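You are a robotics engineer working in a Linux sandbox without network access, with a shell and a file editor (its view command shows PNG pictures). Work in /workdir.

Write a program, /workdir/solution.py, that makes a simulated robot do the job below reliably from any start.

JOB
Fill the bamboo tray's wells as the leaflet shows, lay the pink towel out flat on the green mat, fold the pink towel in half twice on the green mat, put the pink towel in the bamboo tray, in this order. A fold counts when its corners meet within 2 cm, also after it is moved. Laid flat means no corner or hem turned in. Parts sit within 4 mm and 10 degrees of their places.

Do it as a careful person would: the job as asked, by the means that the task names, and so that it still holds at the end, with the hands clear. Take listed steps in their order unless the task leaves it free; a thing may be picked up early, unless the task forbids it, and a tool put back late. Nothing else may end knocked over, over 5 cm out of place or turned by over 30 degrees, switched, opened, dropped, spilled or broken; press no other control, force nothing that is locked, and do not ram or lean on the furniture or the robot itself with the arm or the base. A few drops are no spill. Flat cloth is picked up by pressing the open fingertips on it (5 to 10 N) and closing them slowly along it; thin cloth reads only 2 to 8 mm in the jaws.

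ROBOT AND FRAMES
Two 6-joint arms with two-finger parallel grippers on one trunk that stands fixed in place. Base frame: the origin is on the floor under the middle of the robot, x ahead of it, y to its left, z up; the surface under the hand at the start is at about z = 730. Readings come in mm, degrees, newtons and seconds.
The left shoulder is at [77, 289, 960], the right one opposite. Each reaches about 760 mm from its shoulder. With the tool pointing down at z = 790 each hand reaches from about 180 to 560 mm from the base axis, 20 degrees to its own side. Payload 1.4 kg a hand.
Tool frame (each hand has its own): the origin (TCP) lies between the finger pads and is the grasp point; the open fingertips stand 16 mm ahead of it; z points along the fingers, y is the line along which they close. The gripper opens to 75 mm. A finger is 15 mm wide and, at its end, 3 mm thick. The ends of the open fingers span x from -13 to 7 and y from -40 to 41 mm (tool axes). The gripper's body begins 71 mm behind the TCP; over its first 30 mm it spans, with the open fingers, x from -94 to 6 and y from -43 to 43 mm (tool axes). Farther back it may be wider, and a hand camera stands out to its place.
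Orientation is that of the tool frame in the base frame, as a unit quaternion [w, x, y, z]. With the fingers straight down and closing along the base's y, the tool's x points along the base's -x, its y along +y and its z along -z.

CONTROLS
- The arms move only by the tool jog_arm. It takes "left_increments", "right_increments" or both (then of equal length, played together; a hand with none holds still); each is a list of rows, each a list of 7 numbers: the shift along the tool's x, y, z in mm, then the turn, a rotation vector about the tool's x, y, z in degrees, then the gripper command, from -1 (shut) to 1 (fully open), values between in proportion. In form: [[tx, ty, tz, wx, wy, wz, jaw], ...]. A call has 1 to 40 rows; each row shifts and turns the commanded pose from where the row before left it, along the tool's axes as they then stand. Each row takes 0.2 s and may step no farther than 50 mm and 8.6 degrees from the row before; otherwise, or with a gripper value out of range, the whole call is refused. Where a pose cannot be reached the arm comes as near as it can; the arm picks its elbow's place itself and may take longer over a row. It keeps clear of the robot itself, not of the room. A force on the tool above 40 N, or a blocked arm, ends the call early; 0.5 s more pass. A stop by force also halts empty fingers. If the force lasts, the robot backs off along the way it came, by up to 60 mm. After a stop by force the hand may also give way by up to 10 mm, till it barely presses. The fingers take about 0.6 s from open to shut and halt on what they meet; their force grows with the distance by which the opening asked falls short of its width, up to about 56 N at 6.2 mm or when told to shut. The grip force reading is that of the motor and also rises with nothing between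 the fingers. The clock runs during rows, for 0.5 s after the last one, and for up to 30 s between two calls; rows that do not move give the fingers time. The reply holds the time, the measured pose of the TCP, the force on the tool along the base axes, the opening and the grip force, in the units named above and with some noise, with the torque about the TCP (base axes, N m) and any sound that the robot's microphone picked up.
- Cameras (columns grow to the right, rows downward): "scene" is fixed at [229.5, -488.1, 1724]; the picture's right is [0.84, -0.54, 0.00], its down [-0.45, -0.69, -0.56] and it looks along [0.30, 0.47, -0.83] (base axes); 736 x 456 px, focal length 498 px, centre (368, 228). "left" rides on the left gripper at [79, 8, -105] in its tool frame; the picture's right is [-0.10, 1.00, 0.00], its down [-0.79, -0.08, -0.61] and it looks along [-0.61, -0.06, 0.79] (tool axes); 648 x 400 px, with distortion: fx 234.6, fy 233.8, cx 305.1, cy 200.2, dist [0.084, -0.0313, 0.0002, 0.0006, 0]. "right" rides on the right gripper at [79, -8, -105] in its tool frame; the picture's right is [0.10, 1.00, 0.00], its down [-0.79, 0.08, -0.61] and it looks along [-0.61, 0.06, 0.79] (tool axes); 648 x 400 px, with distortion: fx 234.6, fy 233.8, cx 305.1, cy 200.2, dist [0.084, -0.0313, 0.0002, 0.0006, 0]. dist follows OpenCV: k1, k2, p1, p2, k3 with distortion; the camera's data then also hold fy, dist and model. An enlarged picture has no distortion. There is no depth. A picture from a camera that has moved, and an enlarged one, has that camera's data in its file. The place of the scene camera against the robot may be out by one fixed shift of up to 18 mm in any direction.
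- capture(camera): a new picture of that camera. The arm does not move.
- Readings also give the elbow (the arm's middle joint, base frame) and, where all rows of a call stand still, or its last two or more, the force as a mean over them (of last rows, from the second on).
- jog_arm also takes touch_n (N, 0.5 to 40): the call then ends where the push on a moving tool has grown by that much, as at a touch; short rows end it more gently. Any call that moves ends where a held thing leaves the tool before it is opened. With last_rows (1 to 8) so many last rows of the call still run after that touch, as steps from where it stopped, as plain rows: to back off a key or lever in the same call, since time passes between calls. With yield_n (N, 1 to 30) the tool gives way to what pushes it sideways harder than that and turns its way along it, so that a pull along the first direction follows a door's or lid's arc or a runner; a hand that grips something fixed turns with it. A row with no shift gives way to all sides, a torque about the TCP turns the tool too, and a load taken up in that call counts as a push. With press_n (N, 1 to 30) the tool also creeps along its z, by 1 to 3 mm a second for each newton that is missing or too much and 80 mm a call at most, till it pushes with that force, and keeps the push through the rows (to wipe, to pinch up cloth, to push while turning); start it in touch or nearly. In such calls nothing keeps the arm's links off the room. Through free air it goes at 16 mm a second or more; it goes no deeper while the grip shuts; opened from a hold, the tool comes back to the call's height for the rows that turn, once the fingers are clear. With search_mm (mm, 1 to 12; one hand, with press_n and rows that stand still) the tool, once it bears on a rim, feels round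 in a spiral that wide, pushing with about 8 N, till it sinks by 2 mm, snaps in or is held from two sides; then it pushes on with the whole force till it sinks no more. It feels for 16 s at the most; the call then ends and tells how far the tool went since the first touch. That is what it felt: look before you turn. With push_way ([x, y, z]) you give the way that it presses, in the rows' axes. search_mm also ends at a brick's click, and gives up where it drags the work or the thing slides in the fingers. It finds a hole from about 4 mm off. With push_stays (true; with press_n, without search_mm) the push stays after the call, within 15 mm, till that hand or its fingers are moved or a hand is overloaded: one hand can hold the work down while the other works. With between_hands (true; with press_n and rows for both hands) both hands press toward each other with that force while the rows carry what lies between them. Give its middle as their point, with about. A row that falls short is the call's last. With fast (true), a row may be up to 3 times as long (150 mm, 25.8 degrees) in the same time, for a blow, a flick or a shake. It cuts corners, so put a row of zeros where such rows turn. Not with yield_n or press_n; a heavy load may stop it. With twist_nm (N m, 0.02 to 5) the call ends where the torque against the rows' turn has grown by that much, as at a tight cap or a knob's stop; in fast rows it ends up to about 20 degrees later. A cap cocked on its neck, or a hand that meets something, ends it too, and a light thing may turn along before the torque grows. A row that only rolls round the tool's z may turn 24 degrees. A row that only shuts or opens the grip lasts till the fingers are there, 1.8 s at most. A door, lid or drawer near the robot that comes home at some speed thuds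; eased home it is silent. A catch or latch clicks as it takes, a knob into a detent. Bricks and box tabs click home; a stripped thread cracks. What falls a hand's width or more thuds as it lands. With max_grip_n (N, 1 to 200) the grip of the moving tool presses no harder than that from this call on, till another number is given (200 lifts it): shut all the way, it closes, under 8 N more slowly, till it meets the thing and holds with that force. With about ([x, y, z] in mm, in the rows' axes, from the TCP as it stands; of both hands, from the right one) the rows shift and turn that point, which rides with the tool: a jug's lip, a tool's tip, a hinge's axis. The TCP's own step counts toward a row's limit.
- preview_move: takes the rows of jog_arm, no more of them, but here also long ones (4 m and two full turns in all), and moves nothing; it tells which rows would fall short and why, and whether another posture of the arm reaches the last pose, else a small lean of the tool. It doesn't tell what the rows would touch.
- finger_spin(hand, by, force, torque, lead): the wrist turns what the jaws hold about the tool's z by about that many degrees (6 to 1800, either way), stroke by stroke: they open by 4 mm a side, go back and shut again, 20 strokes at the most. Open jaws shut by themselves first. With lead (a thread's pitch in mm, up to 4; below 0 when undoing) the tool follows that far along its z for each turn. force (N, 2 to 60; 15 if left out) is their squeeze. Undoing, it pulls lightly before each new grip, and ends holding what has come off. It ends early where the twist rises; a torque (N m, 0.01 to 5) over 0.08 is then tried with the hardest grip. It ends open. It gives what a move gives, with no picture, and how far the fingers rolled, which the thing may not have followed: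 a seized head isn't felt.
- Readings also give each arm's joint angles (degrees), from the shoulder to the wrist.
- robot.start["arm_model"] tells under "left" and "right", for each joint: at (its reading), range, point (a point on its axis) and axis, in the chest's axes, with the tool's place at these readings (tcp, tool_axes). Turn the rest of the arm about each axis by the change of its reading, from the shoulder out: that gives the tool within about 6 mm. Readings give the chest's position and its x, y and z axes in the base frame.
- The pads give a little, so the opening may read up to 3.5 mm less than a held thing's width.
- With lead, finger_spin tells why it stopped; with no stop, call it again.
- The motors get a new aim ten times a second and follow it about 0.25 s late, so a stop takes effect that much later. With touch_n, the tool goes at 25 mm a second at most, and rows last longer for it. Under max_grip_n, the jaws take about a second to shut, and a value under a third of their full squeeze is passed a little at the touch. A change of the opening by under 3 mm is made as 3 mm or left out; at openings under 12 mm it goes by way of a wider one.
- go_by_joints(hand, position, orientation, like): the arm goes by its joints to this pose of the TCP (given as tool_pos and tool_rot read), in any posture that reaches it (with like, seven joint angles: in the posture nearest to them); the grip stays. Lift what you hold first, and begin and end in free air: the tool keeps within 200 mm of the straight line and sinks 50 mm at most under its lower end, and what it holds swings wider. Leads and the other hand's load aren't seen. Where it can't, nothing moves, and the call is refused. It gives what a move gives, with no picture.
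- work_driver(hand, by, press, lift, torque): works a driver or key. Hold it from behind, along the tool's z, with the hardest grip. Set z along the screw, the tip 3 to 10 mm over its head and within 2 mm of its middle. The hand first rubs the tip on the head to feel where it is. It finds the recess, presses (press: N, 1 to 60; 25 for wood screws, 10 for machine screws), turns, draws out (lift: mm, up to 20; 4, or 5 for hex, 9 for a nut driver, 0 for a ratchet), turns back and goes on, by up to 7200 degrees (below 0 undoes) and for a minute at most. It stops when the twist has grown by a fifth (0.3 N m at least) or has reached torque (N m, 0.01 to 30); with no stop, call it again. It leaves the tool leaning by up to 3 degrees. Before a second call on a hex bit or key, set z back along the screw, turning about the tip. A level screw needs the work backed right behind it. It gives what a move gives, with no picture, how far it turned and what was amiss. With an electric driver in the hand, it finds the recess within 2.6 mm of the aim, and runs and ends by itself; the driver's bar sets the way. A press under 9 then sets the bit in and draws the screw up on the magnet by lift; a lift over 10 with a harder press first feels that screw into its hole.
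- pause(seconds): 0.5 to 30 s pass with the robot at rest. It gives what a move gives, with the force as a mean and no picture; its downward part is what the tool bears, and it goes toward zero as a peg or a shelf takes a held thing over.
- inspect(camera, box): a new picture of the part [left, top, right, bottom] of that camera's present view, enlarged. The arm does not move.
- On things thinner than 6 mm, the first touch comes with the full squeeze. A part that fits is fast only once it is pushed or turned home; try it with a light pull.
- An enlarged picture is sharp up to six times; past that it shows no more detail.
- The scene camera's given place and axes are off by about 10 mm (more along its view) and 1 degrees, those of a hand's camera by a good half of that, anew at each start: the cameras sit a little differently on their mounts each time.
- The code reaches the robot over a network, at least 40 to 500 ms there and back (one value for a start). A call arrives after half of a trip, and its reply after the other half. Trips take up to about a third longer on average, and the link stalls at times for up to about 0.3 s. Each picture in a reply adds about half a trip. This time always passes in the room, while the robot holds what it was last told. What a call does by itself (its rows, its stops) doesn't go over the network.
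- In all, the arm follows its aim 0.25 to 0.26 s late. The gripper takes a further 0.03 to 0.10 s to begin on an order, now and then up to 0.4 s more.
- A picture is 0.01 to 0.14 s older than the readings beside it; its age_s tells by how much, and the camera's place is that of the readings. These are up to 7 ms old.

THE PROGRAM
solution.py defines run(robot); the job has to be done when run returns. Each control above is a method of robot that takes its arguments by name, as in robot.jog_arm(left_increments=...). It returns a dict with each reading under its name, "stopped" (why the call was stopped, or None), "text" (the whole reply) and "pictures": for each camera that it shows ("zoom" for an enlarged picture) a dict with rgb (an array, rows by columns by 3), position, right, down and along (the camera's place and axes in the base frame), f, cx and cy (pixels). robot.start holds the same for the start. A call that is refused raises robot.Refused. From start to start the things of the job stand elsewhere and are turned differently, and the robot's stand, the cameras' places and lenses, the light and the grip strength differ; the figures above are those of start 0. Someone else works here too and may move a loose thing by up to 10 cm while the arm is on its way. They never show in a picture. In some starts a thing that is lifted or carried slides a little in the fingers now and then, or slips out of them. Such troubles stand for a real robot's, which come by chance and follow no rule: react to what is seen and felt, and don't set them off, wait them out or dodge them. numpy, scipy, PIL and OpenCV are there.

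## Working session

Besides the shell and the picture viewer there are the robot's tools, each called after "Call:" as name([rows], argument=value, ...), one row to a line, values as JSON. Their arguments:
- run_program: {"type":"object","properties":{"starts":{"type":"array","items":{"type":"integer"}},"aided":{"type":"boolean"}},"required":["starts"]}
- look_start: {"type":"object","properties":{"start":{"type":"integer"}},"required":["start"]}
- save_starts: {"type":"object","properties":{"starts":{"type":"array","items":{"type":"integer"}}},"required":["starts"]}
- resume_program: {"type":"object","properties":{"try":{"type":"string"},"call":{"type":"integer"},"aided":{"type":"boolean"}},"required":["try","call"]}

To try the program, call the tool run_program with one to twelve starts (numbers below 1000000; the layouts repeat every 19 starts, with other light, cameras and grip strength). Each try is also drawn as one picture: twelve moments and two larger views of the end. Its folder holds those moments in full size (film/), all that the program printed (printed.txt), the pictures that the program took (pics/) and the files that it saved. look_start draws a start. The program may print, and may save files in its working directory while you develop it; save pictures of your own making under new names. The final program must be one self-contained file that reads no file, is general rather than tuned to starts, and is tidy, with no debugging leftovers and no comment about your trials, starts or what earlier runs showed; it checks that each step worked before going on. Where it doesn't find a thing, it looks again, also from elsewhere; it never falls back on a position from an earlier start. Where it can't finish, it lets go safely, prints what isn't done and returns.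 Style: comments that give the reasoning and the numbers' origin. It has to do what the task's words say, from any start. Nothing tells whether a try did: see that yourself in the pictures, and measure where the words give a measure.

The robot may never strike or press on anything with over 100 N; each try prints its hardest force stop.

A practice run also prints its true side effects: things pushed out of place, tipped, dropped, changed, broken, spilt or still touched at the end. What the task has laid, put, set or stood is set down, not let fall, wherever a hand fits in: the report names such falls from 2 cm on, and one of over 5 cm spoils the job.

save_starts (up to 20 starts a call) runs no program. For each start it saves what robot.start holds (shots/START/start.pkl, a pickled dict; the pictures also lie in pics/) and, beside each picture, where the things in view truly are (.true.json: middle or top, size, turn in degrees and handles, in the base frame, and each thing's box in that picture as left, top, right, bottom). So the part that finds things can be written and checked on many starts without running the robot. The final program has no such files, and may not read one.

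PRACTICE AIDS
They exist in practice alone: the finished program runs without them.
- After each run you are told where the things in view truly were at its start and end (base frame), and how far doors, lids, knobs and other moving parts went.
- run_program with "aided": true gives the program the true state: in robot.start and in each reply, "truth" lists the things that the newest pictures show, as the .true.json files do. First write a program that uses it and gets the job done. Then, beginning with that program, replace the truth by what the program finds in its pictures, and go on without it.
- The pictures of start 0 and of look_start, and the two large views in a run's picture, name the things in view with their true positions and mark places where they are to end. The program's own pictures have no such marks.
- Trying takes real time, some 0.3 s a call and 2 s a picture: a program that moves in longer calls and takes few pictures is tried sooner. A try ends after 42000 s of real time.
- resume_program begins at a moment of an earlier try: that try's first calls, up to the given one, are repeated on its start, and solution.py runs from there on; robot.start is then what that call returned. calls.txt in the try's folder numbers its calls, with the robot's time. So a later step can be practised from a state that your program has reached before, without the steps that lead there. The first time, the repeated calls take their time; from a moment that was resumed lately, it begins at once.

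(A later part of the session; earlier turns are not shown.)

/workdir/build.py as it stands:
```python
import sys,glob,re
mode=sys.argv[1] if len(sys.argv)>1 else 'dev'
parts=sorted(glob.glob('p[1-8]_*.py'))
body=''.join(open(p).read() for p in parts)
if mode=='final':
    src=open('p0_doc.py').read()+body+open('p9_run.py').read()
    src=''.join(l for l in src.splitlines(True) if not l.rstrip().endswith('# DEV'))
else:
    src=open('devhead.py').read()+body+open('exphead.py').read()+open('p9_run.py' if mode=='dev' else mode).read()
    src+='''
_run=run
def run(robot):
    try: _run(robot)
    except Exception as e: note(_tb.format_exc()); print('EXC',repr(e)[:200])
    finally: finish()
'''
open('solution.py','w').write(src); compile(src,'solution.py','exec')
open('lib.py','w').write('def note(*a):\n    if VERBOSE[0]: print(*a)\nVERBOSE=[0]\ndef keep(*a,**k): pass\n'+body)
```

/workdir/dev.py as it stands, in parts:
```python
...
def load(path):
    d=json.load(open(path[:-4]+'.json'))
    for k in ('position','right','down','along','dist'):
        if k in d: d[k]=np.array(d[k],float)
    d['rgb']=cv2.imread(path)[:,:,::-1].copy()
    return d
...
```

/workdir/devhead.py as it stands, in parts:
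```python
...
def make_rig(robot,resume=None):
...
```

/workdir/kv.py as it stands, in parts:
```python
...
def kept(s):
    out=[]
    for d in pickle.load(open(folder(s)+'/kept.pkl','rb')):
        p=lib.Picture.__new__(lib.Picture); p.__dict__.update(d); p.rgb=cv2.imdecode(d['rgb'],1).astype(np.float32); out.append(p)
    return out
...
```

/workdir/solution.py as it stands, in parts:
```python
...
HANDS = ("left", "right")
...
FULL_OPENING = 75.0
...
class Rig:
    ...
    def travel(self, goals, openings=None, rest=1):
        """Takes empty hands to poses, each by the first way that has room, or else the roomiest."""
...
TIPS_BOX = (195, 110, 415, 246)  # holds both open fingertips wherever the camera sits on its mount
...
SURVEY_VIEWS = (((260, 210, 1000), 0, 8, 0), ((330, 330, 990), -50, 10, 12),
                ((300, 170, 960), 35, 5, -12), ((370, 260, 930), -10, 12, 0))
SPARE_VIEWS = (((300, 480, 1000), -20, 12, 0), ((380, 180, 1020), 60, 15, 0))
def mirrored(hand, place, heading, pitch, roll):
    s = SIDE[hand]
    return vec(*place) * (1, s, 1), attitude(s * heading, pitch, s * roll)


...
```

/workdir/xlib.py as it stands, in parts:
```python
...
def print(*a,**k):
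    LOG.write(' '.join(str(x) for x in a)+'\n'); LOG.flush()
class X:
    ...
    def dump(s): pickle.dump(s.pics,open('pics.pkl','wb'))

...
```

```bash
cd /workdir && cat p3_move.py; cat devhead.py exphead.py p9_run.py p0_doc.py
```

```text
# ---------------------------------------------------------------------------------------------
# Moving. All poses here are true ones; the calibration turns them into the robot's own.
# ---------------------------------------------------------------------------------------------

# How far friction leaves each joint behind its command, measured on moves through free air.
LAG = vec(0.08, 0.28, 0.2, 0.42, 0.35, 0.42)
ROW_SECONDS, ROWS_A_CALL = 0.2, 40
FULL_OPENING = 75.0
PARTS_TOP = 816.0  # no part stands higher, in the tray or in its well
# The hand's bulk in tool axes, from the job's text: fingertips, the corners of the gripper's
# body with its rails, the camera, and the wrist's motors.
HAND_POINTS = np.array(
    [(x, y, 16) for x in (-13, 7) for y in (-12, 12)]
    + [(x, y, z) for x in (-94, 6) for y in (-55, 55) for z in (-71, -101)]
    + [(x, y, z) for x in (62, 102) for y in (-28, 28) for z in (-85, -128)]
    + [(-44 + x, y, -180) for x, y in ((-70, 0), (70, 0), (0, -70), (0, 70))], float)


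def eased(count):
    """`count` fractions up to 1 that speed up over the first two rows and slow down over the last
    three, so that the soft joints do not overshoot and what hangs in the hand does not swing."""
    k = np.arange(count)
    speed = np.minimum(1, np.minimum((k + 1) / 2.5, (count - k) / 3.5))
    return np.cumsum(speed) / speed.sum()


class Rig:
    """The robot, with what is known about it and the table."""

    def __init__(self, robot):
        self.robot = robot
        self.calibration = Calibration(robot.start)
        self.leaflet = None
        self.standing = [(0, 0, *TRAY_HALF)]  # where parts stand in the tray: u, v and half sizes
        self.missed = collections.defaultdict(list)  # for each part, where it was sought in vain
        self.joints, self.width, self.jaw, self.aim = {}, {}, {}, {}
        self._read(robot.start)
        for hand in HANDS:
            self.aim[hand] = self.joints[hand]
            self.jaw[hand] = min(self.width[hand] + 0.5, FULL_OPENING)

    def _read(self, reply):
        self.reply = reply
        for hand in HANDS:
            if hand + "_tool_pos" in reply:
                self.joints[hand] = inverse(hand, vec(*reply[hand + "_tool_pos"]),
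                                            from_quaternion(reply[hand + "_tool_rot"]))
                self.width[hand] = reply[hand + "_width"]

    def pose(self, hand):
        return forward(hand, self.joints[hand] + self.calibration.offsets(hand))

    def joints_for(self, hand, place, axes):
        return inverse(hand, place, axes) - self.calibration.offsets(hand)

    def room(self, hand, place, axes):
        """How freely the hand can take this pose: the least of its joints' room (degrees) and of
        half its distance (mm) from the things around. Below zero it can't."""
        q = self.joints_for(hand, place, axes)
        if joint_room(q) < 0:
            return joint_room(q)
        points = place + HAND_POINTS @ axes.T
        # The robot keeps its hands off the beam by its own readings, and 11 mm farther than here.
        read_place, read_axes = forward(hand, q)
        both = np.vstack([points, read_place + HAND_POINTS @ read_axes.T - 11 * X])
        gaps = [np.maximum(both[:, 0] - BEAM_FRONT - 15, both[:, 2] - BEAM_TOP - 10).min(),
                points[4:12, 2].min() - MAT_Z - 8, points[12:, 2].min() - MAT_Z - 25]
        # It does not keep the camera off the shoulder and the upper arm, 55 mm in radius.
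        upper_arm = UPPER_ARM * (turn(Z * q[0]) @ turn(Y * q[1]))[:, 2]
        from_shoulder = points - ARM_BASE[hand]
        part = np.clip(from_shoulder @ upper_arm / UPPER_ARM**2, 0, 1)
        gaps.append(length(from_shoulder - part[:, None] * upper_arm).min() - 80)
        if self.leaflet is not None:
            # It leans back by about 25 degrees and is 265 mm high; 15 mm are kept from it.
            u, v, z = from_base(self.leaflet, points).T
            gaps.append(np.max([0.4 * (z - MAT_Z) - u, abs(v) - LEAFLET_HALF,
                                z - MAT_Z - 265], 0).min() - 15)
        u, v, z = from_base(self.calibration.tray, points[4:]).T
        for at_u, at_v, half_u, half_v, top in [(0, 0, *TRAY_HALF, RACK_Z)] + [
                (*box, PARTS_TOP) for box in self.standing]:
            gaps.append(np.max([abs(u - at_u) - half_u, abs(v - at_v) - half_v, z - top], 0).min() - 6)
        return min(joint_room(q), min(gaps) / 2)

    def _rows(self, hand, joint_rows, openings):
        """jog_arm rows that lead the joints through these angles. Each joint is commanded ahead
        by its lag, to the side that it moves to. Also gives how far each joint last went one way."""
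        before = self.joints[hand]
        lead, run = self.aim[hand] - before, np.zeros(6)
        place, axes = forward(hand, before + lead)
        rows = []
        for q, opening in zip(joint_rows, openings):
            step = q - before
            run = np.where(step * run < 0, 0, run) + step
            lead = lead + (LAG * np.sign(step) - lead) * (1 - np.exp(-abs(step) / 0.2))
            new_place, new_axes = forward(hand, q + lead)
            rows.append([*((new_place - place) @ axes), *turn_vector(axes.T @ new_axes),
                         2 * opening / FULL_OPENING - 1])
            before, place, axes = q, new_place, new_axes
        self.aim[hand], self.jaw[hand] = before + lead, openings[-1]
        return [[round(float(number), 4) for number in row] for row in rows], run

    def play(self, joint_rows, openings=None, rest=0, **options):
        """Runs rows of joint angles for one hand or both, then `rest` still rows. `openings`
        gives a hand's opening in mm, as one number or one for each row. True if nothing stopped it."""
        rows, runs, jaws = {}, {}, dict(self.jaw)
        for hand, qs in joint_rows.items():
            opening = np.broadcast_to((openings or {}).get(hand, self.jaw[hand]), len(qs))
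            rows[hand], runs[hand] = self._rows(hand, [*qs] + [qs[-1]] * rest,
                                                [*opening] + [opening[-1]] * rest)
        for first in range(0, len(qs) + rest, ROWS_A_CALL):
            try:
                self._read(self.robot.jog_arm(**{hand + "_increments": some[first:first + ROWS_A_CALL]
                                                 for hand, some in rows.items()}, **options))
            except self.robot.Refused as refusal:  # nothing of that call has moved
                self.aim, self.jaw = dict(self.joints), jaws
                raise Trouble(f"a move was refused: {refusal}") from refusal
            if self.reply["stopped"]:
                break
        # The command itself is not reported. After a stop or a press it is where the hand is;
        # otherwise a joint that has been moving shows by how much the reckoning has drifted.
        for hand, run in runs.items():
            lead, due = self.aim[hand] - self.joints[hand], LAG * np.sign(run)
            lead = np.where(abs(run) > 1, due + np.clip((lead - due) / 2, -LAG, LAG),
                            np.clip(lead, -1.5 * LAG, 1.5 * LAG))
            self.aim[hand] = self.joints[hand] + lead * (not self.reply["stopped"]
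                                                         and "press_n" not in options)
        return not self.reply["stopped"]

    def move(self, paths, speed=150.0, openings=None, rest=0, **options):
        """Leads one hand or both in straight lines through lists of poses, equally many for each.
        `speed` is in mm a second; turning by a degree takes as long as going 5 mm."""
        keys = {hand: [self.pose(hand), *poses] for hand, poses in paths.items()}
        legs = np.max([[max(length(b[0] - a[0]), 5 * length(turn_vector(a[1].T @ b[1])), 1e-3)
                        for a, b in zip(poses, poses[1:])] for poses in keys.values()], 0)
        steady = legs.sum() / (speed * ROW_SECONDS)
        count = math.ceil(steady + min(2.2, 2 * steady))
        phases = np.interp(eased(count) * legs.sum(), np.r_[0, np.cumsum(legs)],
                           range(len(legs) + 1))
        joint_rows = {hand: [] for hand in keys}
        for hand, poses in keys.items():
            for phase in phases:
                leg = min(int(phase), len(legs) - 1)
                (a, a_axes), (b, b_axes), part = poses[leg], poses[leg + 1], phase - leg
                q = self.joints_for(hand, a + part * (b - a),
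                                    a_axes @ turn(part * turn_vector(a_axes.T @ b_axes)))
                if joint_room(q) < min(-3, joint_room(self.joints[hand]) - 1):
                    note("out of reach", hand, a + part * (b - a), q)  # DEV
                    raise Trouble(f"the way is out of the {hand} arm's reach")
                joint_rows[hand].append(q)
        return self.play(joint_rows, openings, rest, **options)

    def _arc(self, hand, goal, count, bulge):
        """Joint angles from here to the goal's, which always stays within reach. The way is lifted
        where it would dip below the lower of its ends, and bulges (outward, upward) in its middle."""
        start, rows = self.joints[hand], []
        floor = min(forward(hand, start)[0][2], forward(hand, goal)[0][2], 900)
        for part in eased(count):
            q = start + part * (goal - start)
            place, axes = forward(hand, q)
            place = at_height(place, max(place[2], floor))
            rows.append(inverse(hand, place + math.sin(math.pi * part)
                                * (bulge[0] * toward(q[0]) + bulge[1] * Z), axes))
        return rows

    def travel(self, goals, openings=None, rest=1):
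        """Takes empty hands to poses, each by the first way that has room, or else the roomiest."""
        ways = {}
        for hand, pose in goals.items():
            goal, options = self.joints_for(hand, *pose), []
            enough = min(0, self.room(hand, *self.pose(hand)), self.room(hand, *pose)) - 1
            for bulge in ((0, 0), (0, 60), (60, 40), (-60, 60), (120, 60), (60, 140), (-60, 140)):
                options.append((min(self.room(hand, *forward(hand, q + self.calibration.offsets(hand)))
                                    for q in self._arc(hand, goal, 20, bulge)), bulge))
                if options[-1][0] >= enough:
                    break
            if len(options) > 1: note("bulge", hand, options)  # DEV
            ways[hand] = goal, max(options)[1]
        for count in range(3, 120):
            joint_rows, longest = {}, 0
            for hand, (goal, bulge) in ways.items():
                joint_rows[hand] = self._arc(hand, goal, count, bulge)
                poses = [forward(hand, q) for q in [self.joints[hand], *joint_rows[hand]]]
                longest = max([longest] + [max(length(b[0] - a[0]) / 44,
                                               length(turn_vector(a[1].T @ b[1])) / 6.8)
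                                           for a, b in zip(poses, poses[1:])])
            if longest <= 1:  # rows stay short of jog_arm's limits, with the lead added
                break
        if not self.play(joint_rows, openings, rest):
            raise Trouble("an arm was stopped on its way: " + self.reply["stopped"])

    def settle(self, goals, within=1.0, tries=4):
        """Corrects until the readings put the fingertips within so many mm of their goals."""
        for _ in range(tries):
            off = {hand: [pose] for hand, pose in goals.items()
                   if length(self.pose(hand)[0] - pose[0]) > within}
            if not off:
                return
            self.move(off, speed=60)

    def shift(self, offsets, speed=100.0, **options):
        """Moves hands by offsets, without turning them."""
        return self.move({hand: [(self.pose(hand)[0] + offset, self.pose(hand)[1])]
                          for hand, offset in offsets.items()}, speed, **options)

    def grip(self, openings, **options):
        """Only opens or shuts: each hand goes through its openings (mm), one a row."""
        openings = {hand: np.atleast_1d(some) for hand, some in openings.items()}
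        return self.play({hand: [self.joints[hand]] * len(some) for hand, some in openings.items()},
                         openings, **options)

    def snap(self, hand, box=None):
        """A picture from a hand's camera; with `box`, that part of it enlarged."""
        if box is None:
            data = self.robot.capture(camera=hand)["pictures"][hand]
        else:
            data = self.robot.inspect(camera=hand, box=[int(b) for b in box])["pictures"]["zoom"]
        return self.calibration.take(data, hand)

    def look(self, hand):
        """A whole picture with the hand itself blacked out, placed by the edges it shows."""
        picture = self.snap(hand)
        picture.rgb[picture.hand_mask(self.width[hand])] = 0
        self.calibration.loosen_tray()
        picture.fitted = self.calibration.observe(picture)
        keep("look", picture)  # DEV
        return picture

    def close_up(self, picture, points, margin):
        """An enlarged picture of the points, from where the whole `picture` was just taken."""
        pixels = picture.project(np.asarray(points))
        low = np.clip(pixels.min(0) - margin, 0, picture.size - 40)
        high = np.clip(pixels.max(0) + margin, low + 40, picture.size)
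        close = self.snap(picture.hand, [*low, *high])
        keep("close", close)  # DEV
        return close


# ---------------------------------------------------------------------------------------------
# The first look round
# ---------------------------------------------------------------------------------------------

SIDE = {"left": 1, "right": -1}
TIPS_BOX = (195, 110, 415, 246)  # holds both open fingertips wherever the camera sits on its mount
# Views for the left hand, mirrored for the right: place, heading, pitch and roll. They are high
# above the table, on its near half, and differ in every joint so that the offsets show.
SURVEY_VIEWS = (((260, 210, 1000), 0, 8, 0), ((330, 330, 990), -50, 10, 12),
                ((300, 170, 960), 35, 5, -12), ((370, 260, 930), -10, 12, 0))
SPARE_VIEWS = (((300, 480, 1000), -20, 12, 0), ((380, 180, 1020), 60, 15, 0))


def mirrored(hand, place, heading, pitch, roll):
    s = SIDE[hand]
    return vec(*place) * (1, s, 1), attitude(s * heading, pitch, s * roll)


def rest_pose(hand):
    """Above the near edge of the table on the hand's own side, out of the other's way."""
    return mirrored(hand, (250, 400, 980), 10, 5, 0)


def fit_best(calibration, part, spread, guesses, pictures, outline):
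    """Fits the pictures from each guess of the mat's or the tray's pose. Gives, best first, how
    many points of that outline fitted and the calibration that goes with it."""
    before, fits = (calibration.state, calibration.cov), []
    for guess in guesses:
        calibration.state, calibration.cov = before[0].copy(), before[1].copy()
        calibration.forget(part, spread, guess)
< truncated lines 270-380 >
...      - length(pose[0] - rig.pose(hand)[0]) / 4000, hand, pose))
    if not options:
        raise Trouble("no camera can be brought over the place to be looked at")
    _, hand, pose = max(options, key=lambda option: option[0])
    rig.travel({hand: pose, other(hand): rest_pose(other(hand))}, {hand: FULL_OPENING}, rest=2)
    return rig.look(hand)


def look_from(rig, eye, target):
    """Takes an empty hand's camera to `eye`, turned so that the target shows ahead of the fingers,
    and gives the picture. None if neither hand can."""
    options = []
    for hand in HANDS:
        mount, mount_axes = rig.calibration.camera_in_tool(hand)
        for swing, pitch, roll in itertools.product(range(-105, 106, 15), range(-30, 51, 10),
                                                    range(-40, 41, 20)):
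            axes = attitude(bearing(target - ARM_BASE[hand]) + swing, pitch, roll)
            pose = eye - axes @ mount, axes
            across, down, along = (target - eye) @ axes @ mount_axes
            if (abs(across) < 0.9 * along and -0.62 * along < down < -0.3 * along
                    and not near_other(hand, pose[0]) and rig.room(hand, *pose) > 1):
                options.append((30 * abs(across / along) - 60 * down / along + (abs(pitch) + abs(roll)) / 4
                                + abs(swing) / 10 + length(pose[0] - rig.pose(hand)[0]) / 40, hand, pose))
    if not options:
        return None
    _, hand, pose = min(options, key=lambda option: option[0])
    rig.travel({hand: pose, other(hand): rest_pose(other(hand))}, {hand: FULL_OPENING}, rest=2)
    return rig.look(hand)
import pickle as _pk, time as _time, os as _os, traceback as _tb, copy as _copy
import numpy as _np
_np.set_printoptions(suppress=True, linewidth=200, precision=1)
_LOG=open('log.txt','w'); _KEPT=[]; _STATES={}; _D={'n':0,'t':0,'truth':None,'rig':None,'t0':_time.time()}
def note(*a):
    _LOG.write(f"#{_D['n']} {_D['t']:.0f}s "+' '.join(str(round(x,1)) if isinstance(x,float) else str(x) for x in a)+'\n'); _LOG.flush()
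def keep(tag,picture,**extra):
    d={k:v for k,v in picture.__dict__.items() if k!='rgb'}
    d.update(extra); d.update(tag=tag,n=_D['n'],truth=_D['truth'],rgb=picture.rgb.round().astype('uint8'))
    import cv2
    d['rgb']=cv2.imencode('.png',d['rgb'])[1]
    if _D['rig'] is not None: d['state']=_D['rig'].calibration.state.copy()
    _KEPT.append(d)
def truth(name,key='centre'):
    for t in _D['truth'] or []:
        if t['name']==name and key in t: return _np.array(t[key])
class Proxy:
    def __init__(s,robot): s._r=robot; s.start=robot.start; s.Refused=robot.Refused; _D['truth']=robot.start.get('truth')
    def __getattr__(s,name):
        f=getattr(s._r,name)
        def call(**k):
            if _D['rig'] is not None:
                _STATES[_D['n']]=_copy.deepcopy({a:b for a,b in _D['rig'].__dict__.items() if a not in('robot','reply','calibration')}|{'cal':_D['rig'].calibration.__dict__})
            _D['n']+=1; r=f(**k); _D['t']=r.get('t',_D['t'])
            if r.get('truth'):
                old={(t['name'],'centre' in t):t for t in _D['truth'] or []}; old.update({(t['name'],'centre' in t):t for t in r['truth']}); _D['truth']=list(old.values())
            if name not in('capture','inspect'):
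                extra=[l[:170] for l in r['text'].split('\n') if not l.startswith(('left_','right_','chest','t:','right joints','left joints'))]
                hs=[h for h in('left','right') if h+'_increments' in k]
                note('  jog',len(k.get(hs[0]+'_increments')) if hs else name,{a:b for a,b in k.items() if 'incr' not in a} or '',*[f"{h[0]} {r[h+'_tool_pos']} F{r[h+'_ft_force']} w{r[h+'_width']} g{r[h+'_gripper_force']}" for h in hs],extra or '')
            return r
        return call
def scene(rig,tag='scene',P=None,rad=300):
    if P is None: d=rig.robot.capture(camera='scene')['pictures']['scene']; rig.scene0={k:v for k,v in d.items() if k!='rgb'}
    else:
        c=rig.scene0; dd=_np.array(P,float)-c['position']; z=dd@c['along']; u=c['cx']+c['f']*(dd@c['right'])/z; v=c['cy']+c['f']*(dd@c['down'])/z; r=c['f']*rad/z
        u=min(max(u,20),716); v=min(max(v,20),436)
        d=rig.robot.inspect(camera='scene',box=[int(x) for x in(max(0,u-r),max(0,v-r*.62),min(736,u+r),min(456,v+r*.62))])['pictures']['zoom']
    keep(tag,Picture(d))
def make_rig(robot,resume=None):
    robot=Proxy(robot)
    if resume is None:
        rig=Rig(robot); rig.scene0={k:v for k,v in robot.start['pictures']['scene'].items() if k!='rgb'}
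    else:
        st=_pk.load(open(f'/workdir/runs/{resume[0]}/states.pkl','rb'))[resume[1]]
        rig=Rig.__new__(Rig); rig.calibration=Calibration.__new__(Calibration); rig.calibration.__dict__.update(st.pop('cal')); rig.__dict__.update(st); rig.robot=robot; _D['n']=resume[1]
        rig._read(robot.start); rig.aim=dict(rig.joints)
    _D['rig']=rig; return rig
def finish():
    if _D['rig'] is not None: _STATES[_D['n']]=_copy.deepcopy({a:b for a,b in _D['rig'].__dict__.items() if a not in('robot','reply','calibration')}|{'cal':_D['rig'].calibration.__dict__})
    note('real time',_time.time()-_D['t0']); _pk.dump(_KEPT,open('kept.pkl','wb')); _pk.dump(_STATES,open('states.pkl','wb'))
def corners(): return truth('pink towel','own_corners')
def tw(tag):
    if not _D['truth']: return
    C=corners(); note('TOWEL',tag,C.round().astype(int).tolist(),truth('pink towel','lies_open'),'top',truth('pink towel','top_z'),'sides',[int(length(C[i]-C[(i+1)%4])) for i in range(4)],[int(length(C[i]-C[i+2])) for i in range(2)])
def shot(rig,tag,P=None,rad=330):
    scene(rig,tag,corners().mean(0) if P is None else P,rad); tw(tag)
def ccal(rig): return to_base(rig.calibration.mat,corners()-at_height(truth('green mat','top'),0))
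def own(rig,hand,tag): keep(tag,rig.snap(hand,(145,50,465,250)))
def park(rig,h): rig.travel({h:mirrored(h,(330,300,1230),0,45,0)})
NAMES=['base coat bottle','colour coat bottle','gloss coat bottle','nail oil bottle','sanding block']
USE_TRUTH=[False]
def dev_in_tray(rig,name):
    """true place of a thing, carried over to the calibration's frame by way of the tray"""
    T=truth('bamboo tray'); tp=vec(T[0],T[1],float(truth('bamboo tray','yaw')))
    for t in _D['truth']:
        if t['name']=='bamboo tray' and 'centre' in t: tp[2]=t['yaw']
    return to_base(rig.calibration.tray,from_base(tp,truth(name)))
def dev_spots(rig,spots,first=0):
    if not _D['truth'] or any(truth(n) is None for n in NAMES): return spots
    tr=[dev_in_tray(rig,n)-37*Z for n in NAMES[first:first+len(spots)]]
    note('SPOTERR',[((f-t)[:2].round().astype(int).tolist(),round(float(s),2)) for (f,s),t in zip(spots,tr)])
    return [(at_height(t,ground_at(rig.calibration.tray,t)),1) for t in tr] if USE_TRUTH[0] else spots
def dev_held(rig,held,tag,number=None,look=False):
    f=held.foot(); s=''; t=''
    if number is not None: s=(f-well_of(rig.calibration,number))@turn(Z*rig.calibration.tray[2])
    if look and _D['truth']:
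        n=NAMES[PARTS.index(held.part)]
        t=('true centre-model',(dev_in_tray(rig,n)-37*Z-f)@rig.pose(held.hand)[1],'tilt',truth(n,'tilt'))
    note('HELD',tag,'w',rig.width[held.hand],held.foot_in_tool if tag=='gripped' else s,'F',rig.reply.get(held.hand+'_ft_force'),*t)
def variant(**d):
    L=open('/workdir/queue.txt').read().strip().split('\n'); open('/workdir/queue.txt','w').write('\n'.join(L[1:]))
    v=eval('dict('+L[0]+')'); note('VAR',v); d.update(v); return type('V',(),d)
def old(rig): rig.calibration.empty_wells=set(range(5)); rig.standing=[(0,0,*TRAY_HALF)]
def quad(tag,ref=0,order=(0,3,2,1),way=Y):
    """corners from bottom to top: (along way, across, height)"""
    C=corners(); s=np.cross(way,Z); P=C[:,:2]; mx=max(length(P[i]-P[j]) for i in range(4) for j in range(4))
    note('Q',tag,*[(int(round((C[k]-C[ref])@way)),int(round((C[k]-C[ref])@s)),int(C[k][2]-730)) for k in order],'max',int(round(mx)),'ref',C[ref][:2].round())
def dev_quad(tag,way):
    if not _D['truth']: return
    C=corners(); o=np.argsort(C[:,2]); s=np.cross(way,Z); P=C[:,:2]; mx=max(length(P[i]-P[j]) for i in range(4) for j in range(4))
    note('Q',tag,*[(int(round((C[k]-C[o[0]])@way)),int(round((C[k]-C[o[0]])@s)),int(C[k][2]-730)) for k in o],'max',int(round(mx)))
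def dev_pinch(rig,hand,tag,p):
    s=''
    if tag=="shut": keep(tag,rig.snap(hand),tip=tip_of(rig,hand),width=rig.width[hand])
    if _D['truth'] and tag!='above':
        C=ccal(rig); t=tip_of(rig,hand); A=rig.pose(hand)[1]; h=unit(at_height(-A[:,0],0))
        for k in np.argsort(length(C-t))[:2]:
            if length(C[k]-t)<170: s+=f' c{k}'+str(vec((C[k]-t)@h,(C[k]-t)@np.cross(Z,h),C[k][2]-730).round())
    if tag!='above': note('PINCH',hand,tag,tip_of(rig,hand)-p,'w',rig.width[hand],s)
def dev_hang(rig):
    for hand in HANDS:
        keep('hang',rig.snap(hand),tip=tip_of(rig,hand),width=rig.width[hand])
    if not _D['truth']: return True
    for hand in HANDS:
        C=ccal(rig); t=tip_of(rig,hand)
        note('HANG',hand,*[f'c{k}'+str((C[k]-t).round())+f' {length(C[k]-t):.0f}' for k in np.argsort(length(C-t))[:2]])
    return True
def dev_sheet(rig,done,cloth,sh):
    note('SHEET',done,'area',int(cloth.area/1000),'L',sh.lengths.round(),'W',sh.widths.round(),'gaps',sh.gaps.ravel().round(),'wav',round(float(sh.waviness),1),'mid',sh.middle[:2].round(),'dir',round(bearing(sh.along)))
    if not _D['truth']: return
    tw('seen'); C=corners()
    if done==1:
        for k in np.argsort(C[:,2])[:4]:
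            j=min((j for j in range(4) if j!=k),key=lambda j:length(C[j]-C[k]))
            if (C[j][2],j)>(C[k][2],k): note('F1',round(float((C[j]-C[k])@sh.along)),round(float((C[j]-C[k])@sh.across)))
    if done>=2: dev_quad('seen',sh.along)
def dev_look(rig,tag,along,hand='left'):
    if _D['truth']: keep(tag,rig.snap(hand),tip=tip_of(rig,hand),width=rig.width[hand]); dev_quad(tag,along)
def dev_end(rig,strip,guess,seen,swing):
    if not _D['truth']: return
    C=ccal(rig); A=np.stack([strip.along,strip.across]).T; _KEPT[-1].update(tag='end',tip=tip_of(rig,'left'),width=rig.width['left'])
    note('END','drag',(strip.corners[1,0]-seen)@strip.along,'w',rig.width['left'],'seen-guess',(seen-guess)@A,'swing',swing,'true-seen',[((C[k]-seen)@A).round() for k in np.argsort(C[:,2])[:2]])
def qpinch(rig,hand,point,axes,opening,force):
    rig.travel({hand: tip_pose(point + 60 * Z, axes)}, {hand: opening})
    above = tip_pose(point + (18 + 10 * abs(axes[2, 0]) + opening / 2 * abs(axes[2, 1])) * Z, axes)
    rig.move({hand: [above]}, 120, {hand: opening}); rig.settle({hand: above}, within=1.5, tries=2)
    for _ in range(4):
        before = tip_of(rig, hand)[2]
        press_down(rig, hand, force, [opening] * 8)
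        if tip_of(rig, hand)[2] > before - 1.5 or tip_of(rig, hand)[2] < MAT_Z + 2: break
    openings = np.linspace(opening, 0, 9)[1:]
    while len(openings) and not press_down(rig, hand, force, openings):
        openings = openings[1:][openings[1:] < rig.width[hand] - 2]
def dev_regrip(rig,hand,force):
    g=lambda:(rig.width[hand],rig.reply[hand+'_gripper_force'])
    if rig.width[hand]<1 or g()[1]>30: return
    a=g(); rig.grip({hand:0},max_grip_n=45); b=g(); c=None
    if b[1]<30:
        rig.grip({hand:0},max_grip_n=200); press_down(rig,hand,force,[14,0,0]); c=g()
    note('REGRIP',a,b,c)
def dev_fold(rig,tag):
    if not _D['truth']: return True
    C=ccal(rig); s=''
    for h in HANDS:
        t=tip_of(rig,h); ks=[k for k in range(4) if (C[k][1]>C[:,1].mean())==(h=='left')]
        if tag=='hang': _D[h]=sorted(ks,key=lambda k:length(C[k]-t))
        a,b=_D[h]; s+=f' | {h[0]} w{rig.width[h]} '+(f'held{(C[a]-t).round()} ' if tag in('hang','down') else '')+(f'top-bot {(C[a]-C[b])[:2].round()} z{C[a][2]-730:.0f},{C[b][2]-730:.0f}' if tag in('down','free') else f'low{(C[b]-730*Z).round()}')
    note('FOLD',tag,s)
    if hasattr(rig,'scene0') and tag in _D.get('show',()): scene(rig,tag,at_height(C.mean(0),780),300)
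    return True
def dev_below(rig,below):
    if _D['truth']: note('BELOW',*[None if below[h] is None else (below[h]-ccal(rig)[_D[h][1]]).round() for h in HANDS])
def dev_span(rig,tag):
    note('SPAN',tag,length(tip_of(rig,'left')-tip_of(rig,'right')),*[(rig.width[h],rig.reply[h+'_gripper_force'],rig.reply[h+'_ft_force'][1]) for h in HANDS]); tw(tag); return True
def dev_f1(rig,tag):
    note('LEAN',*[round(float(np.degrees(np.arcsin(-rig.pose(h)[1][0,2])))) for h in HANDS])

def dev_true_gap():
    if not _D['truth']: return None
    P=corners()[:,:2]; return max(length(a-b) for a in P for b in P)
def last_cloth(run,call,rig):
    K=_pk.load(open(f'/workdir/runs/{run}/kept.pkl','rb')); d=[k for k in K if k['tag']=='cloth' and k['n']<=call][-1]
    c=Cloth.__new__(Cloth); c.outline=d['outline']; c.area=d['area']; c.z=d['outline'][0,2]; c.mat=rig.calibration.mat.copy(); return c
def layers(): 
    if 'order' not in _D: _D['order']=np.argsort(corners()[:,2])
    return _D['order']
def lq(tag,way):
    C=corners(); o=layers(); s=np.cross(way,Z); P=C[:,:2]; mx=max(length(P[i]-P[j]) for i in range(4) for j in range(4))
    note('Q',tag,*[(int(round((C[k]-C[o[0]])@way)),int(round((C[k]-C[o[0]])@s)),int(C[k][2]-730)) for k in o],'max',int(round(mx)))

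import random as _rnd
_R=_rnd.SystemRandom(); FORCE=[1]


# ---------------------------------------------------------------------------------------------
# The job
# ---------------------------------------------------------------------------------------------

def run(robot):
    rig = Rig(robot)
    rig = make_rig(robot)  # DEV
    left_to_do = "the wells are not all filled, and the towel is not folded and in the tray"
    try:
        pictures = survey(rig)
        heap = Cloth(pictures, rig.calibration.mat, MAT_Z + LAYER)
        fill_wells(rig)
        left_to_do = "the towel is not folded and in the tray"
        rig.standing = [(0, WELL_V, 100, 20)]
        apart = fold_towel(rig, heap.outline[::15] if heap.area
                           else circle(at_height(heap.mat, MAT_Z), 200, 12)[:, 0])
        print("The job is done." if apart <= 20 else
              "Not done: the towel is in the tray, but its corners are not seen to meet within 2 cm.")
    except (Trouble, robot.Refused) as trouble:
        note(_tb.format_exc())  # DEV
        print(f"Not done: {left_to_do} ({trouble}).")
    try:
        release(rig)
        rig.travel({hand: rest_pose(hand) for hand in HANDS}, {hand: FULL_OPENING for hand in HANDS})
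    except (Trouble, robot.Refused) as trouble:
        print(f"The hands could not be brought to rest ({trouble}).")
"""Fills the bamboo tray's wells, lays the pink towel out, folds it twice and puts it in the tray.

The arms' readings are some degrees off, so the program first calibrates both arms and their
cameras on the outlines of the mat and the tray, and refines that with every later picture. Each
step is aimed from close by and looked at afterwards; one that did not work is tried again.
Lengths are in mm, angles in degrees, forces in newtons.
"""
```

```bash
cd /workdir && ls runs/115_start218 runs/115_start220 runs/111_start181; cat runs/115_start218/calls.txt; cat runs/115_start218/printed.txt; cat runs/111_start181/log.txt | head -30
```

```text
runs/111_start181:
calls.txt
film.png
kept.pkl
log.txt
printed.txt
solution.py
states.pkl

runs/115_start218:
calls.txt
film.png
printed.txt
solution.py

runs/115_start220:
calls.txt
film.png
printed.txt
solution.py
1 2.8 s jog_arm
2 2.9 s capture
3 3.0 s inspect
4 3.2 s capture
5 3.3 s inspect
6 6.3 s jog_arm
7 6.4 s capture
8 6.5 s inspect
9 6.7 s capture
10 6.8 s inspect
11 10.9 s jog_arm
12 11.0 s capture
13 11.1 s inspect
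14 11.2 s capture
15 11.3 s inspect
16 14.2 s jog_arm
17 14.3 s capture
18 14.4 s inspect
19 14.5 s capture
20 14.7 s inspect
21 22.3 s jog_arm
22 22.4 s capture
23 22.5 s capture
24 30.7 s jog_arm
25 30.8 s capture
26 30.9 s capture
27 37.7 s jog_arm
Not done: the wells are not all filled, and the towel is not folded and in the tray (the fingertips, the mat or the tray could not be made out).
#1 3s   jog 11  l [259.5, 210.6, 1000.1] F[1.1, -0.7, 0.7] w75.0 g0.0 r [260.0, -209.3, 999.8] F[2.6, 0.7, 1.4] w75.0 g0.0 
#6 7s   jog 12  l [330.0, 328.7, 987.3] F[1.5, -0.4, 1.5] w75.0 g0.0 r [329.6, -330.7, 987.6] F[-0.2, 0.2, 1.5] w75.0 g0.1 
#11 12s   jog 17  l [299.7, 170.8, 960.2] F[-0.2, -0.1, 1.3] w75.0 g0.0 r [300.0, -170.8, 958.7] F[-0.5, -0.5, 0.3] w75.0 g0.0 
#16 15s   jog 11  l [370.3, 260.2, 931.1] F[-1.7, 0.1, -1.5] w75.0 g0.1 r [371.7, -260.2, 930.7] F[-2.6, 0.1, -0.2] w75.0 g0.0 
#21 19s   jog 10  l [301.6, 480.8, 1001.7] F[2.2, 1.2, 0.2] w75.0 g0.1 r [299.1, -480.5, 1000.6] F[0.3, -0.2, -2.7] w75.0 g0.1 
#25 24s   jog 17  l [378.8, 179.1, 1019.5] F[0.5, 0.3, 0.1] w75.0 g0.1 r [378.7, -179.6, 1020.3] F[-3.2, -1.6, -2.7] w75.0 g0.0 
#28 24s Traceback (most recent call last):
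  File "solution.py", line 2752, in run
    pictures = survey(rig)
  File "solution.py", line 1030, in survey
    raise Trouble("the fingertips, the mat or the tray could not be made out")
<run_path>.Trouble: the fingertips, the mat or the tray could not be made out

#29 28s   jog 11  l [248.3, 399.8, 979.8] F[2.2, 0.5, 0.5] w75.0 g0.0 r [249.7, -399.9, 979.7] F[1.5, -1.1, 0.7] w75.0 g0.0 
#29 28s real time 27.8
```

View /workdir/runs/115_start220/film.png

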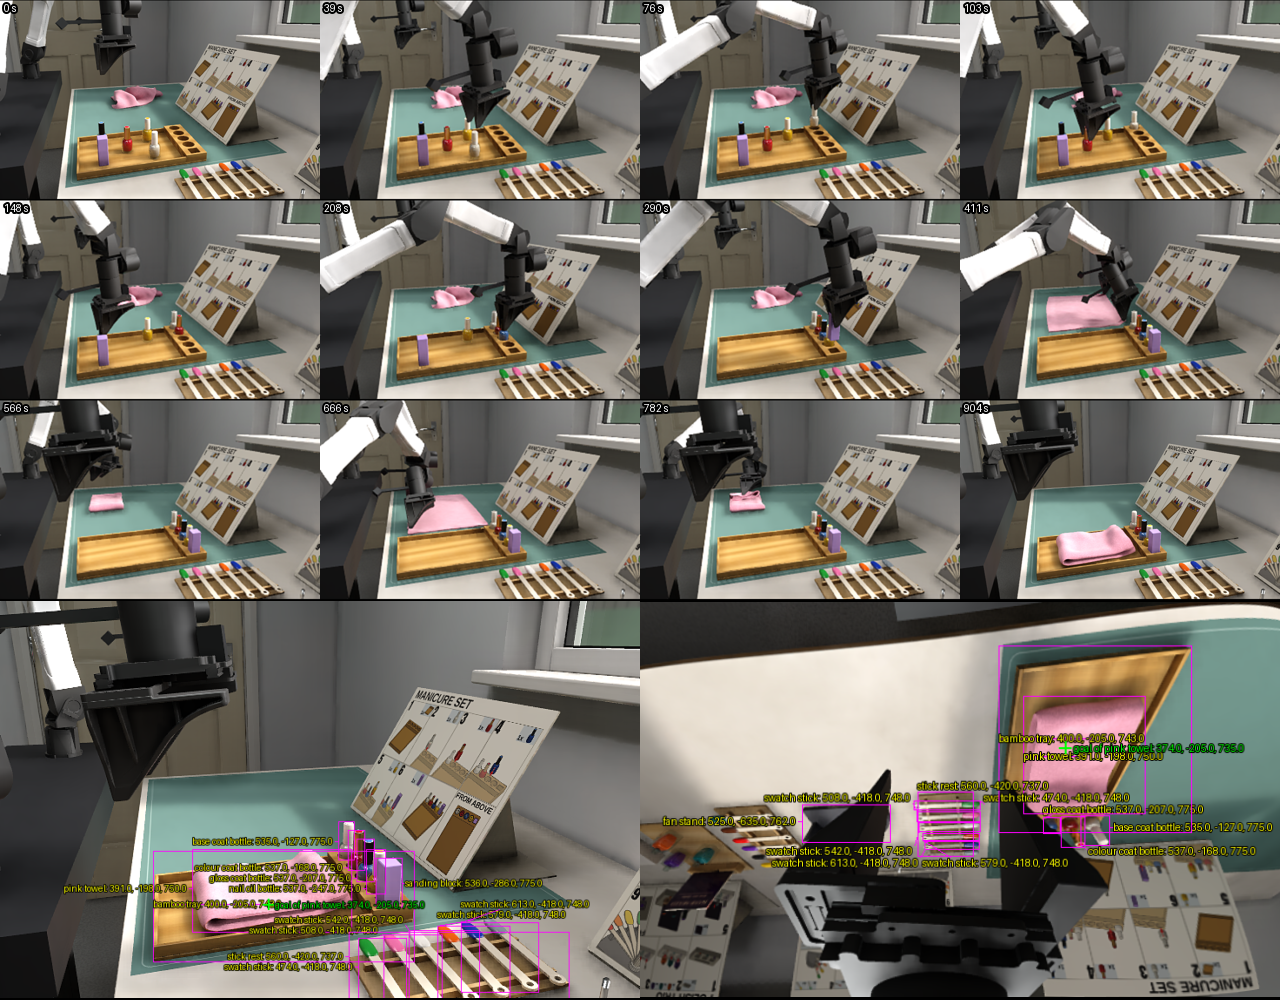

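```bash
cd /workdir && sed -n 260,385p p3_move.py; python3 - <<'E'
import pickle
K=pickle.load(open('runs/111_start181/kept.pkl','rb'))
print([(k['tag'],k['n'],k.get('hand')) for k in K])
E
```

```text
    return mirrored(hand, (250, 400, 980), 10, 5, 0)


def fit_best(calibration, part, spread, guesses, pictures, outline):
    """Fits the pictures from each guess of the mat's or the tray's pose. Gives, best first, how
    many points of that outline fitted and the calibration that goes with it."""
    before, fits = (calibration.state, calibration.cov), []
    for guess in guesses:
        calibration.state, calibration.cov = before[0].copy(), before[1].copy()
        calibration.forget(part, spread, guess)
        fitted = calibration.observe(*pictures)
        fits.append((fitted[outline], calibration.state, calibration.cov))
    calibration.state, calibration.cov = before
    note("fits", guesses, [int(fit[0]) for fit in fits])  # DEV
    return sorted(fits, key=lambda fit: -fit[0])


def adopt(calibration, fit, pictures):
    calibration.state, calibration.cov = fit[1:]
    for picture in pictures:
        calibration.observe(picture)


def fit_mat(rig, pictures):
    """Finds the mat and fits it to the pictures. Uncalibrated views disagree by centimetres, so
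    besides the best placement the best one square to the robot is tried, for either hand's views."""
    guesses = [find_mat(pictures, range(-20, 21, 2)), find_mat(pictures, [0])]
    guesses += [find_mat([p for p in pictures if p.hand == hand], [0]) for hand in HANDS]
    guesses = [guess for k, guess in enumerate(guesses)
               if all(length((guess - other) * (1, 1, 6)) > 30 for other in guesses[:k])]
    best = fit_best(rig.calibration, Calibration.MAT, (25, 25, 3), guesses, pictures, 0)[0]
    found = best[0] > 35 * len(pictures)  # a true fit has 60 points a picture or more
    if found:
        adopt(rig.calibration, best, pictures)
    return found


def fit_tray(rig, pictures):
    """Finds the tray anew and fits it to the pictures. The end with the wells is the one at which
    clearly more of their rims fit."""
    pose = find_tray(pictures)
    if pose is None:
        return False
    best, other = fit_best(rig.calibration, Calibration.TRAY, (15, 15, 4),
                           [pose, pose - 180 * Z], pictures, 2)
    found = best[0] > 30 + 1.5 * other[0]
    if found:
        adopt(rig.calibration, best, pictures)
    return found


def refit_tray(rig, pictures):
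    """Fits a tray that has been shifted. Its wells may be filled by now, so the end that has them
    is taken to point about as it did."""
    pose = find_tray(pictures)
    if pose is not None:
        pose[2] = rig.calibration.tray[2] + wrap(pose[2] - rig.calibration.tray[2], 180)
        best, = fit_best(rig.calibration, Calibration.TRAY, (15, 15, 4), [pose], pictures, 1)
        if best[0] > 30 * len(pictures):
            adopt(rig.calibration, best, pictures)


def survey(rig):
    """Calibrates both hands and finds the mat, the tray and the leaflet. Gives the pictures."""
    calibration = rig.calibration
    pictures, tip_views, uncalibrated = [], {hand: [] for hand in HANDS}, set(HANDS)
    for number, view in enumerate(SURVEY_VIEWS + SPARE_VIEWS, 1):
        rig.travel({hand: mirrored(hand, *view) for hand in HANDS},
                   {hand: FULL_OPENING for hand in HANDS}, rest=2)
        for hand in HANDS:
            pictures.append(rig.snap(hand))
            if hand in uncalibrated:
                tip_views[hand].append(rig.snap(hand, TIPS_BOX))
        if number < len(SURVEY_VIEWS):
            continue
        for hand in sorted(uncalibrated):
            if any(calibration.fit_fingertips(tip_views[hand][-1], tips)
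                   for tips in find_fingertips(tip_views[hand])):
                uncalibrated.remove(hand)
        for picture in pictures:
            calibration.pose(picture)
            if picture.hand not in uncalibrated:
                picture.rgb[picture.hand_mask(FULL_OPENING)] = 0
        if not uncalibrated and fit_mat(rig, pictures) and fit_tray(rig, pictures):
            rig.leaflet = find_leaflet(pictures)
            for picture in pictures: keep("survey", picture)  # DEV
            return pictures
    raise Trouble("the fingertips, the mat or the tray could not be made out")


def other(hand):
    return HANDS[hand == "left"]


def near_other(hand, point):
    """Whether a hand over this point would come too near the other one at its rest."""
    return length((point - rest_pose(other(hand))[0])[:2]) < 230


def look_over(rig, points, earlier=(), backs=(30, 110, 190, 270), heights=(380, 310)):
    """Takes an empty hand to where its camera sees the most of the points, as steeply as it can
    and from another side than the earlier pictures did, and gives the picture. The camera may stand
    at these distances back from the points' middle and at these heights over the mat."""
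    middle, options = points.mean(0), []
    for hand in HANDS:
        radial = bearing(middle - ARM_BASE[hand])
        mount, mount_axes = rig.calibration.camera_in_tool(hand)
        for swing, back, height in itertools.product((0, -35, 35, -70, 70), backs, heights):
            eye = at_height(middle, MAT_Z + height) - back * toward(radial + swing)
            # The picture is clear of the fingers from the tool's axis to 38 degrees ahead of it.
            axes = attitude(radial + swing, math.degrees(math.atan2(back, height)) - 19)
            pose = eye - axes @ mount, axes
            if rig.room(hand, *pose) < 3 or near_other(hand, pose[0]):
                continue
            local = (points - eye) @ axes @ mount_axes
            across, down = local[:, 0] / local[:, 2], local[:, 1] / local[:, 2]
            seen = ((abs(across) < 1.1) & (down > -0.76) & ~behind_beam(points, eye)
                    & (down < np.where(abs(across) < 0.15, 0.3, -0.15)))
            fresh = min([length(eye - picture.place) for picture in earlier] + [220]) / 220
            options.append((seen.mean() + 0.6 * fresh - back / 1000 - abs(swing) / 700
                            - length(pose[0] - rig.pose(hand)[0]) / 4000, hand, pose))
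    if not options:
        raise Trouble("no camera can be brought over the place to be looked at")
    _, hand, pose = max(options, key=lambda option: option[0])
    rig.travel({hand: pose, other(hand): rest_pose(other(hand))}, {hand: FULL_OPENING}, rest=2)
    return rig.look(hand)
[]
```

```bash
cd /workdir && cat > exp_survey.py <<'E'

def run(robot):
    rig=make_rig(robot); R=rig.robot
    def pack(d):
        d=dict(d); d['rgb']=cv2.imencode('.png',np.asarray(d['rgb'],np.uint8))[1]; return d
    start={k:v for k,v in robot.start.items() if k!='pictures'}
    start['pictures']={k:pack(v) for k,v in robot.start['pictures'].items()}
    out=dict(start=start,views=[])
    for view in SURVEY_VIEWS+SPARE_VIEWS:
        rig.travel({hand: mirrored(hand, *view) for hand in HANDS},{hand: FULL_OPENING for hand in HANDS}, rest=2)
        out['views'].append({h:(pack(R.capture(camera=h)['pictures'][h]),pack(R.inspect(camera=h,box=list(TIPS_BOX))['pictures']['zoom'])) for h in HANDS})
    out['truth']=_D['truth']
    _pk.dump(out,open('survey.pkl','wb'))
E
python3 build.py exp_survey.py
```

```text
(no output)
```

Call:
run_program(starts=[218,181], aided=true)

```text
start 218: the program ran to its end; ended at 23 s after 30 calls; force stops 0; side effects: none; picture: runs/116_start218/film.png
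truly, at the start (base frame, mm): base coat bottle middle [435.0, -355.0, 772.0], turned -90.0 degrees; colour coat bottle middle [370.0, -305.0, 772.0], turned -90.0 degrees; gloss coat bottle middle [305.0, -255.0, 772.0], turned -90.0 degrees; nail oil bottle middle [440.0, -255.0, 772.0], turned -90.0 degrees; sanding block middle [300.0, -353.0, 772.0], turned -90.0 degrees; pink towel middle [430.0, 200.0, 755.0], its own corners [[479.0, 296.0, 733.0], [383.0, 202.0, 733.0], [327.0, 128.0, 733.0], [563.0, 257.0, 733.0]], 27% lying open; green mat top [510.0, 15.0, 730.0], turned 90.0 degrees; bamboo tray top [373.0, -305.0, 735.0], turned -90.0 degrees; swatch stick middle [474.0, -518.0, 748.0], turned 89.0 degrees; swatch stick middle [508.0, -518.0, 748.0], turned 90.0 degrees; bamboo tray middle [400.0, -305.0, 743.0], turned -90.0 degrees; swatch stick middle [541.0, -518.0, 748.0], turned 91.0 degrees; stick rest middle [560.0, -520.0, 737.0], turned -90.0 degrees; swatch stick middle [579.0, -518.0, 748.0], turned 89.0 degrees
truly, at the end (base frame, mm): base coat bottle middle [435.0, -355.0, 772.0], turned -90.0 degrees; colour coat bottle middle [370.0, -305.0, 772.0], turned -90.0 degrees; gloss coat bottle middle [305.0, -255.0, 772.0], turned -90.0 degrees; nail oil bottle middle [440.0, -255.0, 772.0], turned -90.0 degrees; sanding block middle [300.0, -353.0, 772.0], turned -90.0 degrees; pink towel middle [430.0, 200.0, 755.0], its own corners [[479.0, 296.0, 733.0], [383.0, 202.0, 733.0], [327.0, 128.0, 733.0], [563.0, 257.0, 733.0]], 27% lying open; green mat top [510.0, 15.0, 730.0], turned 90.0 degrees; bamboo tray top [373.0, -305.0, 735.0], turned -90.0 degrees; bamboo tray middle [400.0, -305.0, 743.0], turned -90.0 degrees; leaflet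 middle [716.0, -114.0, 863.0], turned -92.0 degrees; swatch stick middle [474.0, -518.0, 748.0], turned 89.0 degrees; swatch stick middle [508.0, -518.0, 748.0], turned 90.0 degrees

start 181: the program ran to its end; ended at 25 s after 30 calls; force stops 0; side effects: none; picture: runs/116_start181/film.png
truly, at the start (base frame, mm): base coat bottle middle [385.0, -305.0, 772.0], turned -90.0 degrees; colour coat bottle middle [320.0, -255.0, 772.0], turned -90.0 degrees; gloss coat bottle middle [255.0, -205.0, 772.0], turned -90.0 degrees; nail oil bottle middle [390.0, -205.0, 772.0], turned -90.0 degrees; sanding block middle [250.0, -303.0, 772.0], turned -90.0 degrees; pink towel middle [464.0, 267.0, 753.0], its own corners [[515.0, 359.0, 733.0], [412.0, 275.0, 733.0], [356.0, 193.0, 733.0], [628.0, 304.0, 733.0]], 31% lying open; green mat top [460.0, 65.0, 730.0], turned 90.0 degrees; bamboo tray top [323.0, -255.0, 735.0], turned -90.0 degrees; swatch stick middle [424.0, -468.0, 748.0], turned 89.0 degrees; swatch stick middle [458.0, -468.0, 748.0], turned 90.0 degrees; swatch stick middle [491.0, -468.0, 748.0], turned 91.0 degrees; bamboo tray middle [350.0, -255.0, 743.0], turned -90.0 degrees; stick rest middle [510.0, -470.0, 737.0], turned -90.0 degrees; swatch stick middle [529.0, -468.0, 748.0], turned 89.0 degrees; swatch stick middle [563.0, -468.0, 748.0], turned 90.0 degrees; fan stand middle [475.0, -685.0, 762.0], turned -90.0 degrees
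truly, at the end (base frame, mm): base coat bottle middle [385.0, -305.0, 772.0], turned -90.0 degrees; colour coat bottle middle [320.0, -255.0, 772.0], turned -90.0 degrees; gloss coat bottle middle [255.0, -205.0, 772.0], turned -90.0 degrees; nail oil bottle middle [390.0, -205.0, 772.0], turned -90.0 degrees; sanding block middle [250.0, -303.0, 772.0], turned -90.0 degrees; pink towel middle [464.0, 267.0, 753.0], its own corners [[515.0, 359.0, 733.0], [412.0, 275.0, 733.0], [356.0, 193.0, 733.0], [628.0, 304.0, 733.0]], 31% lying open; green mat top [460.0, 65.0, 730.0], turned 90.0 degrees; bamboo tray top [323.0, -255.0, 735.0], turned -90.0 degrees; bamboo tray middle [350.0, -255.0, 743.0], turned -90.0 degrees; leaflet middle [680.0, 59.0, 863.0], turned -105.0 degrees; swatch stick middle [424.0, -468.0, 748.0], turned 89.0 degrees; swatch stick middle [458.0, -468.0, 748.0], turned 90.0 degrees; swatch stick middle [491.0, -468.0, 748.0], turned 91.0 degrees; swatch stick middle [529.0, -468.0, 748.0], turned 89.0 degrees; stick rest middle [510.0, -470.0, 737.0], turned -90.0 degrees; swatch stick middle [563.0, -468.0, 748.0], turned 90.0 degrees
```

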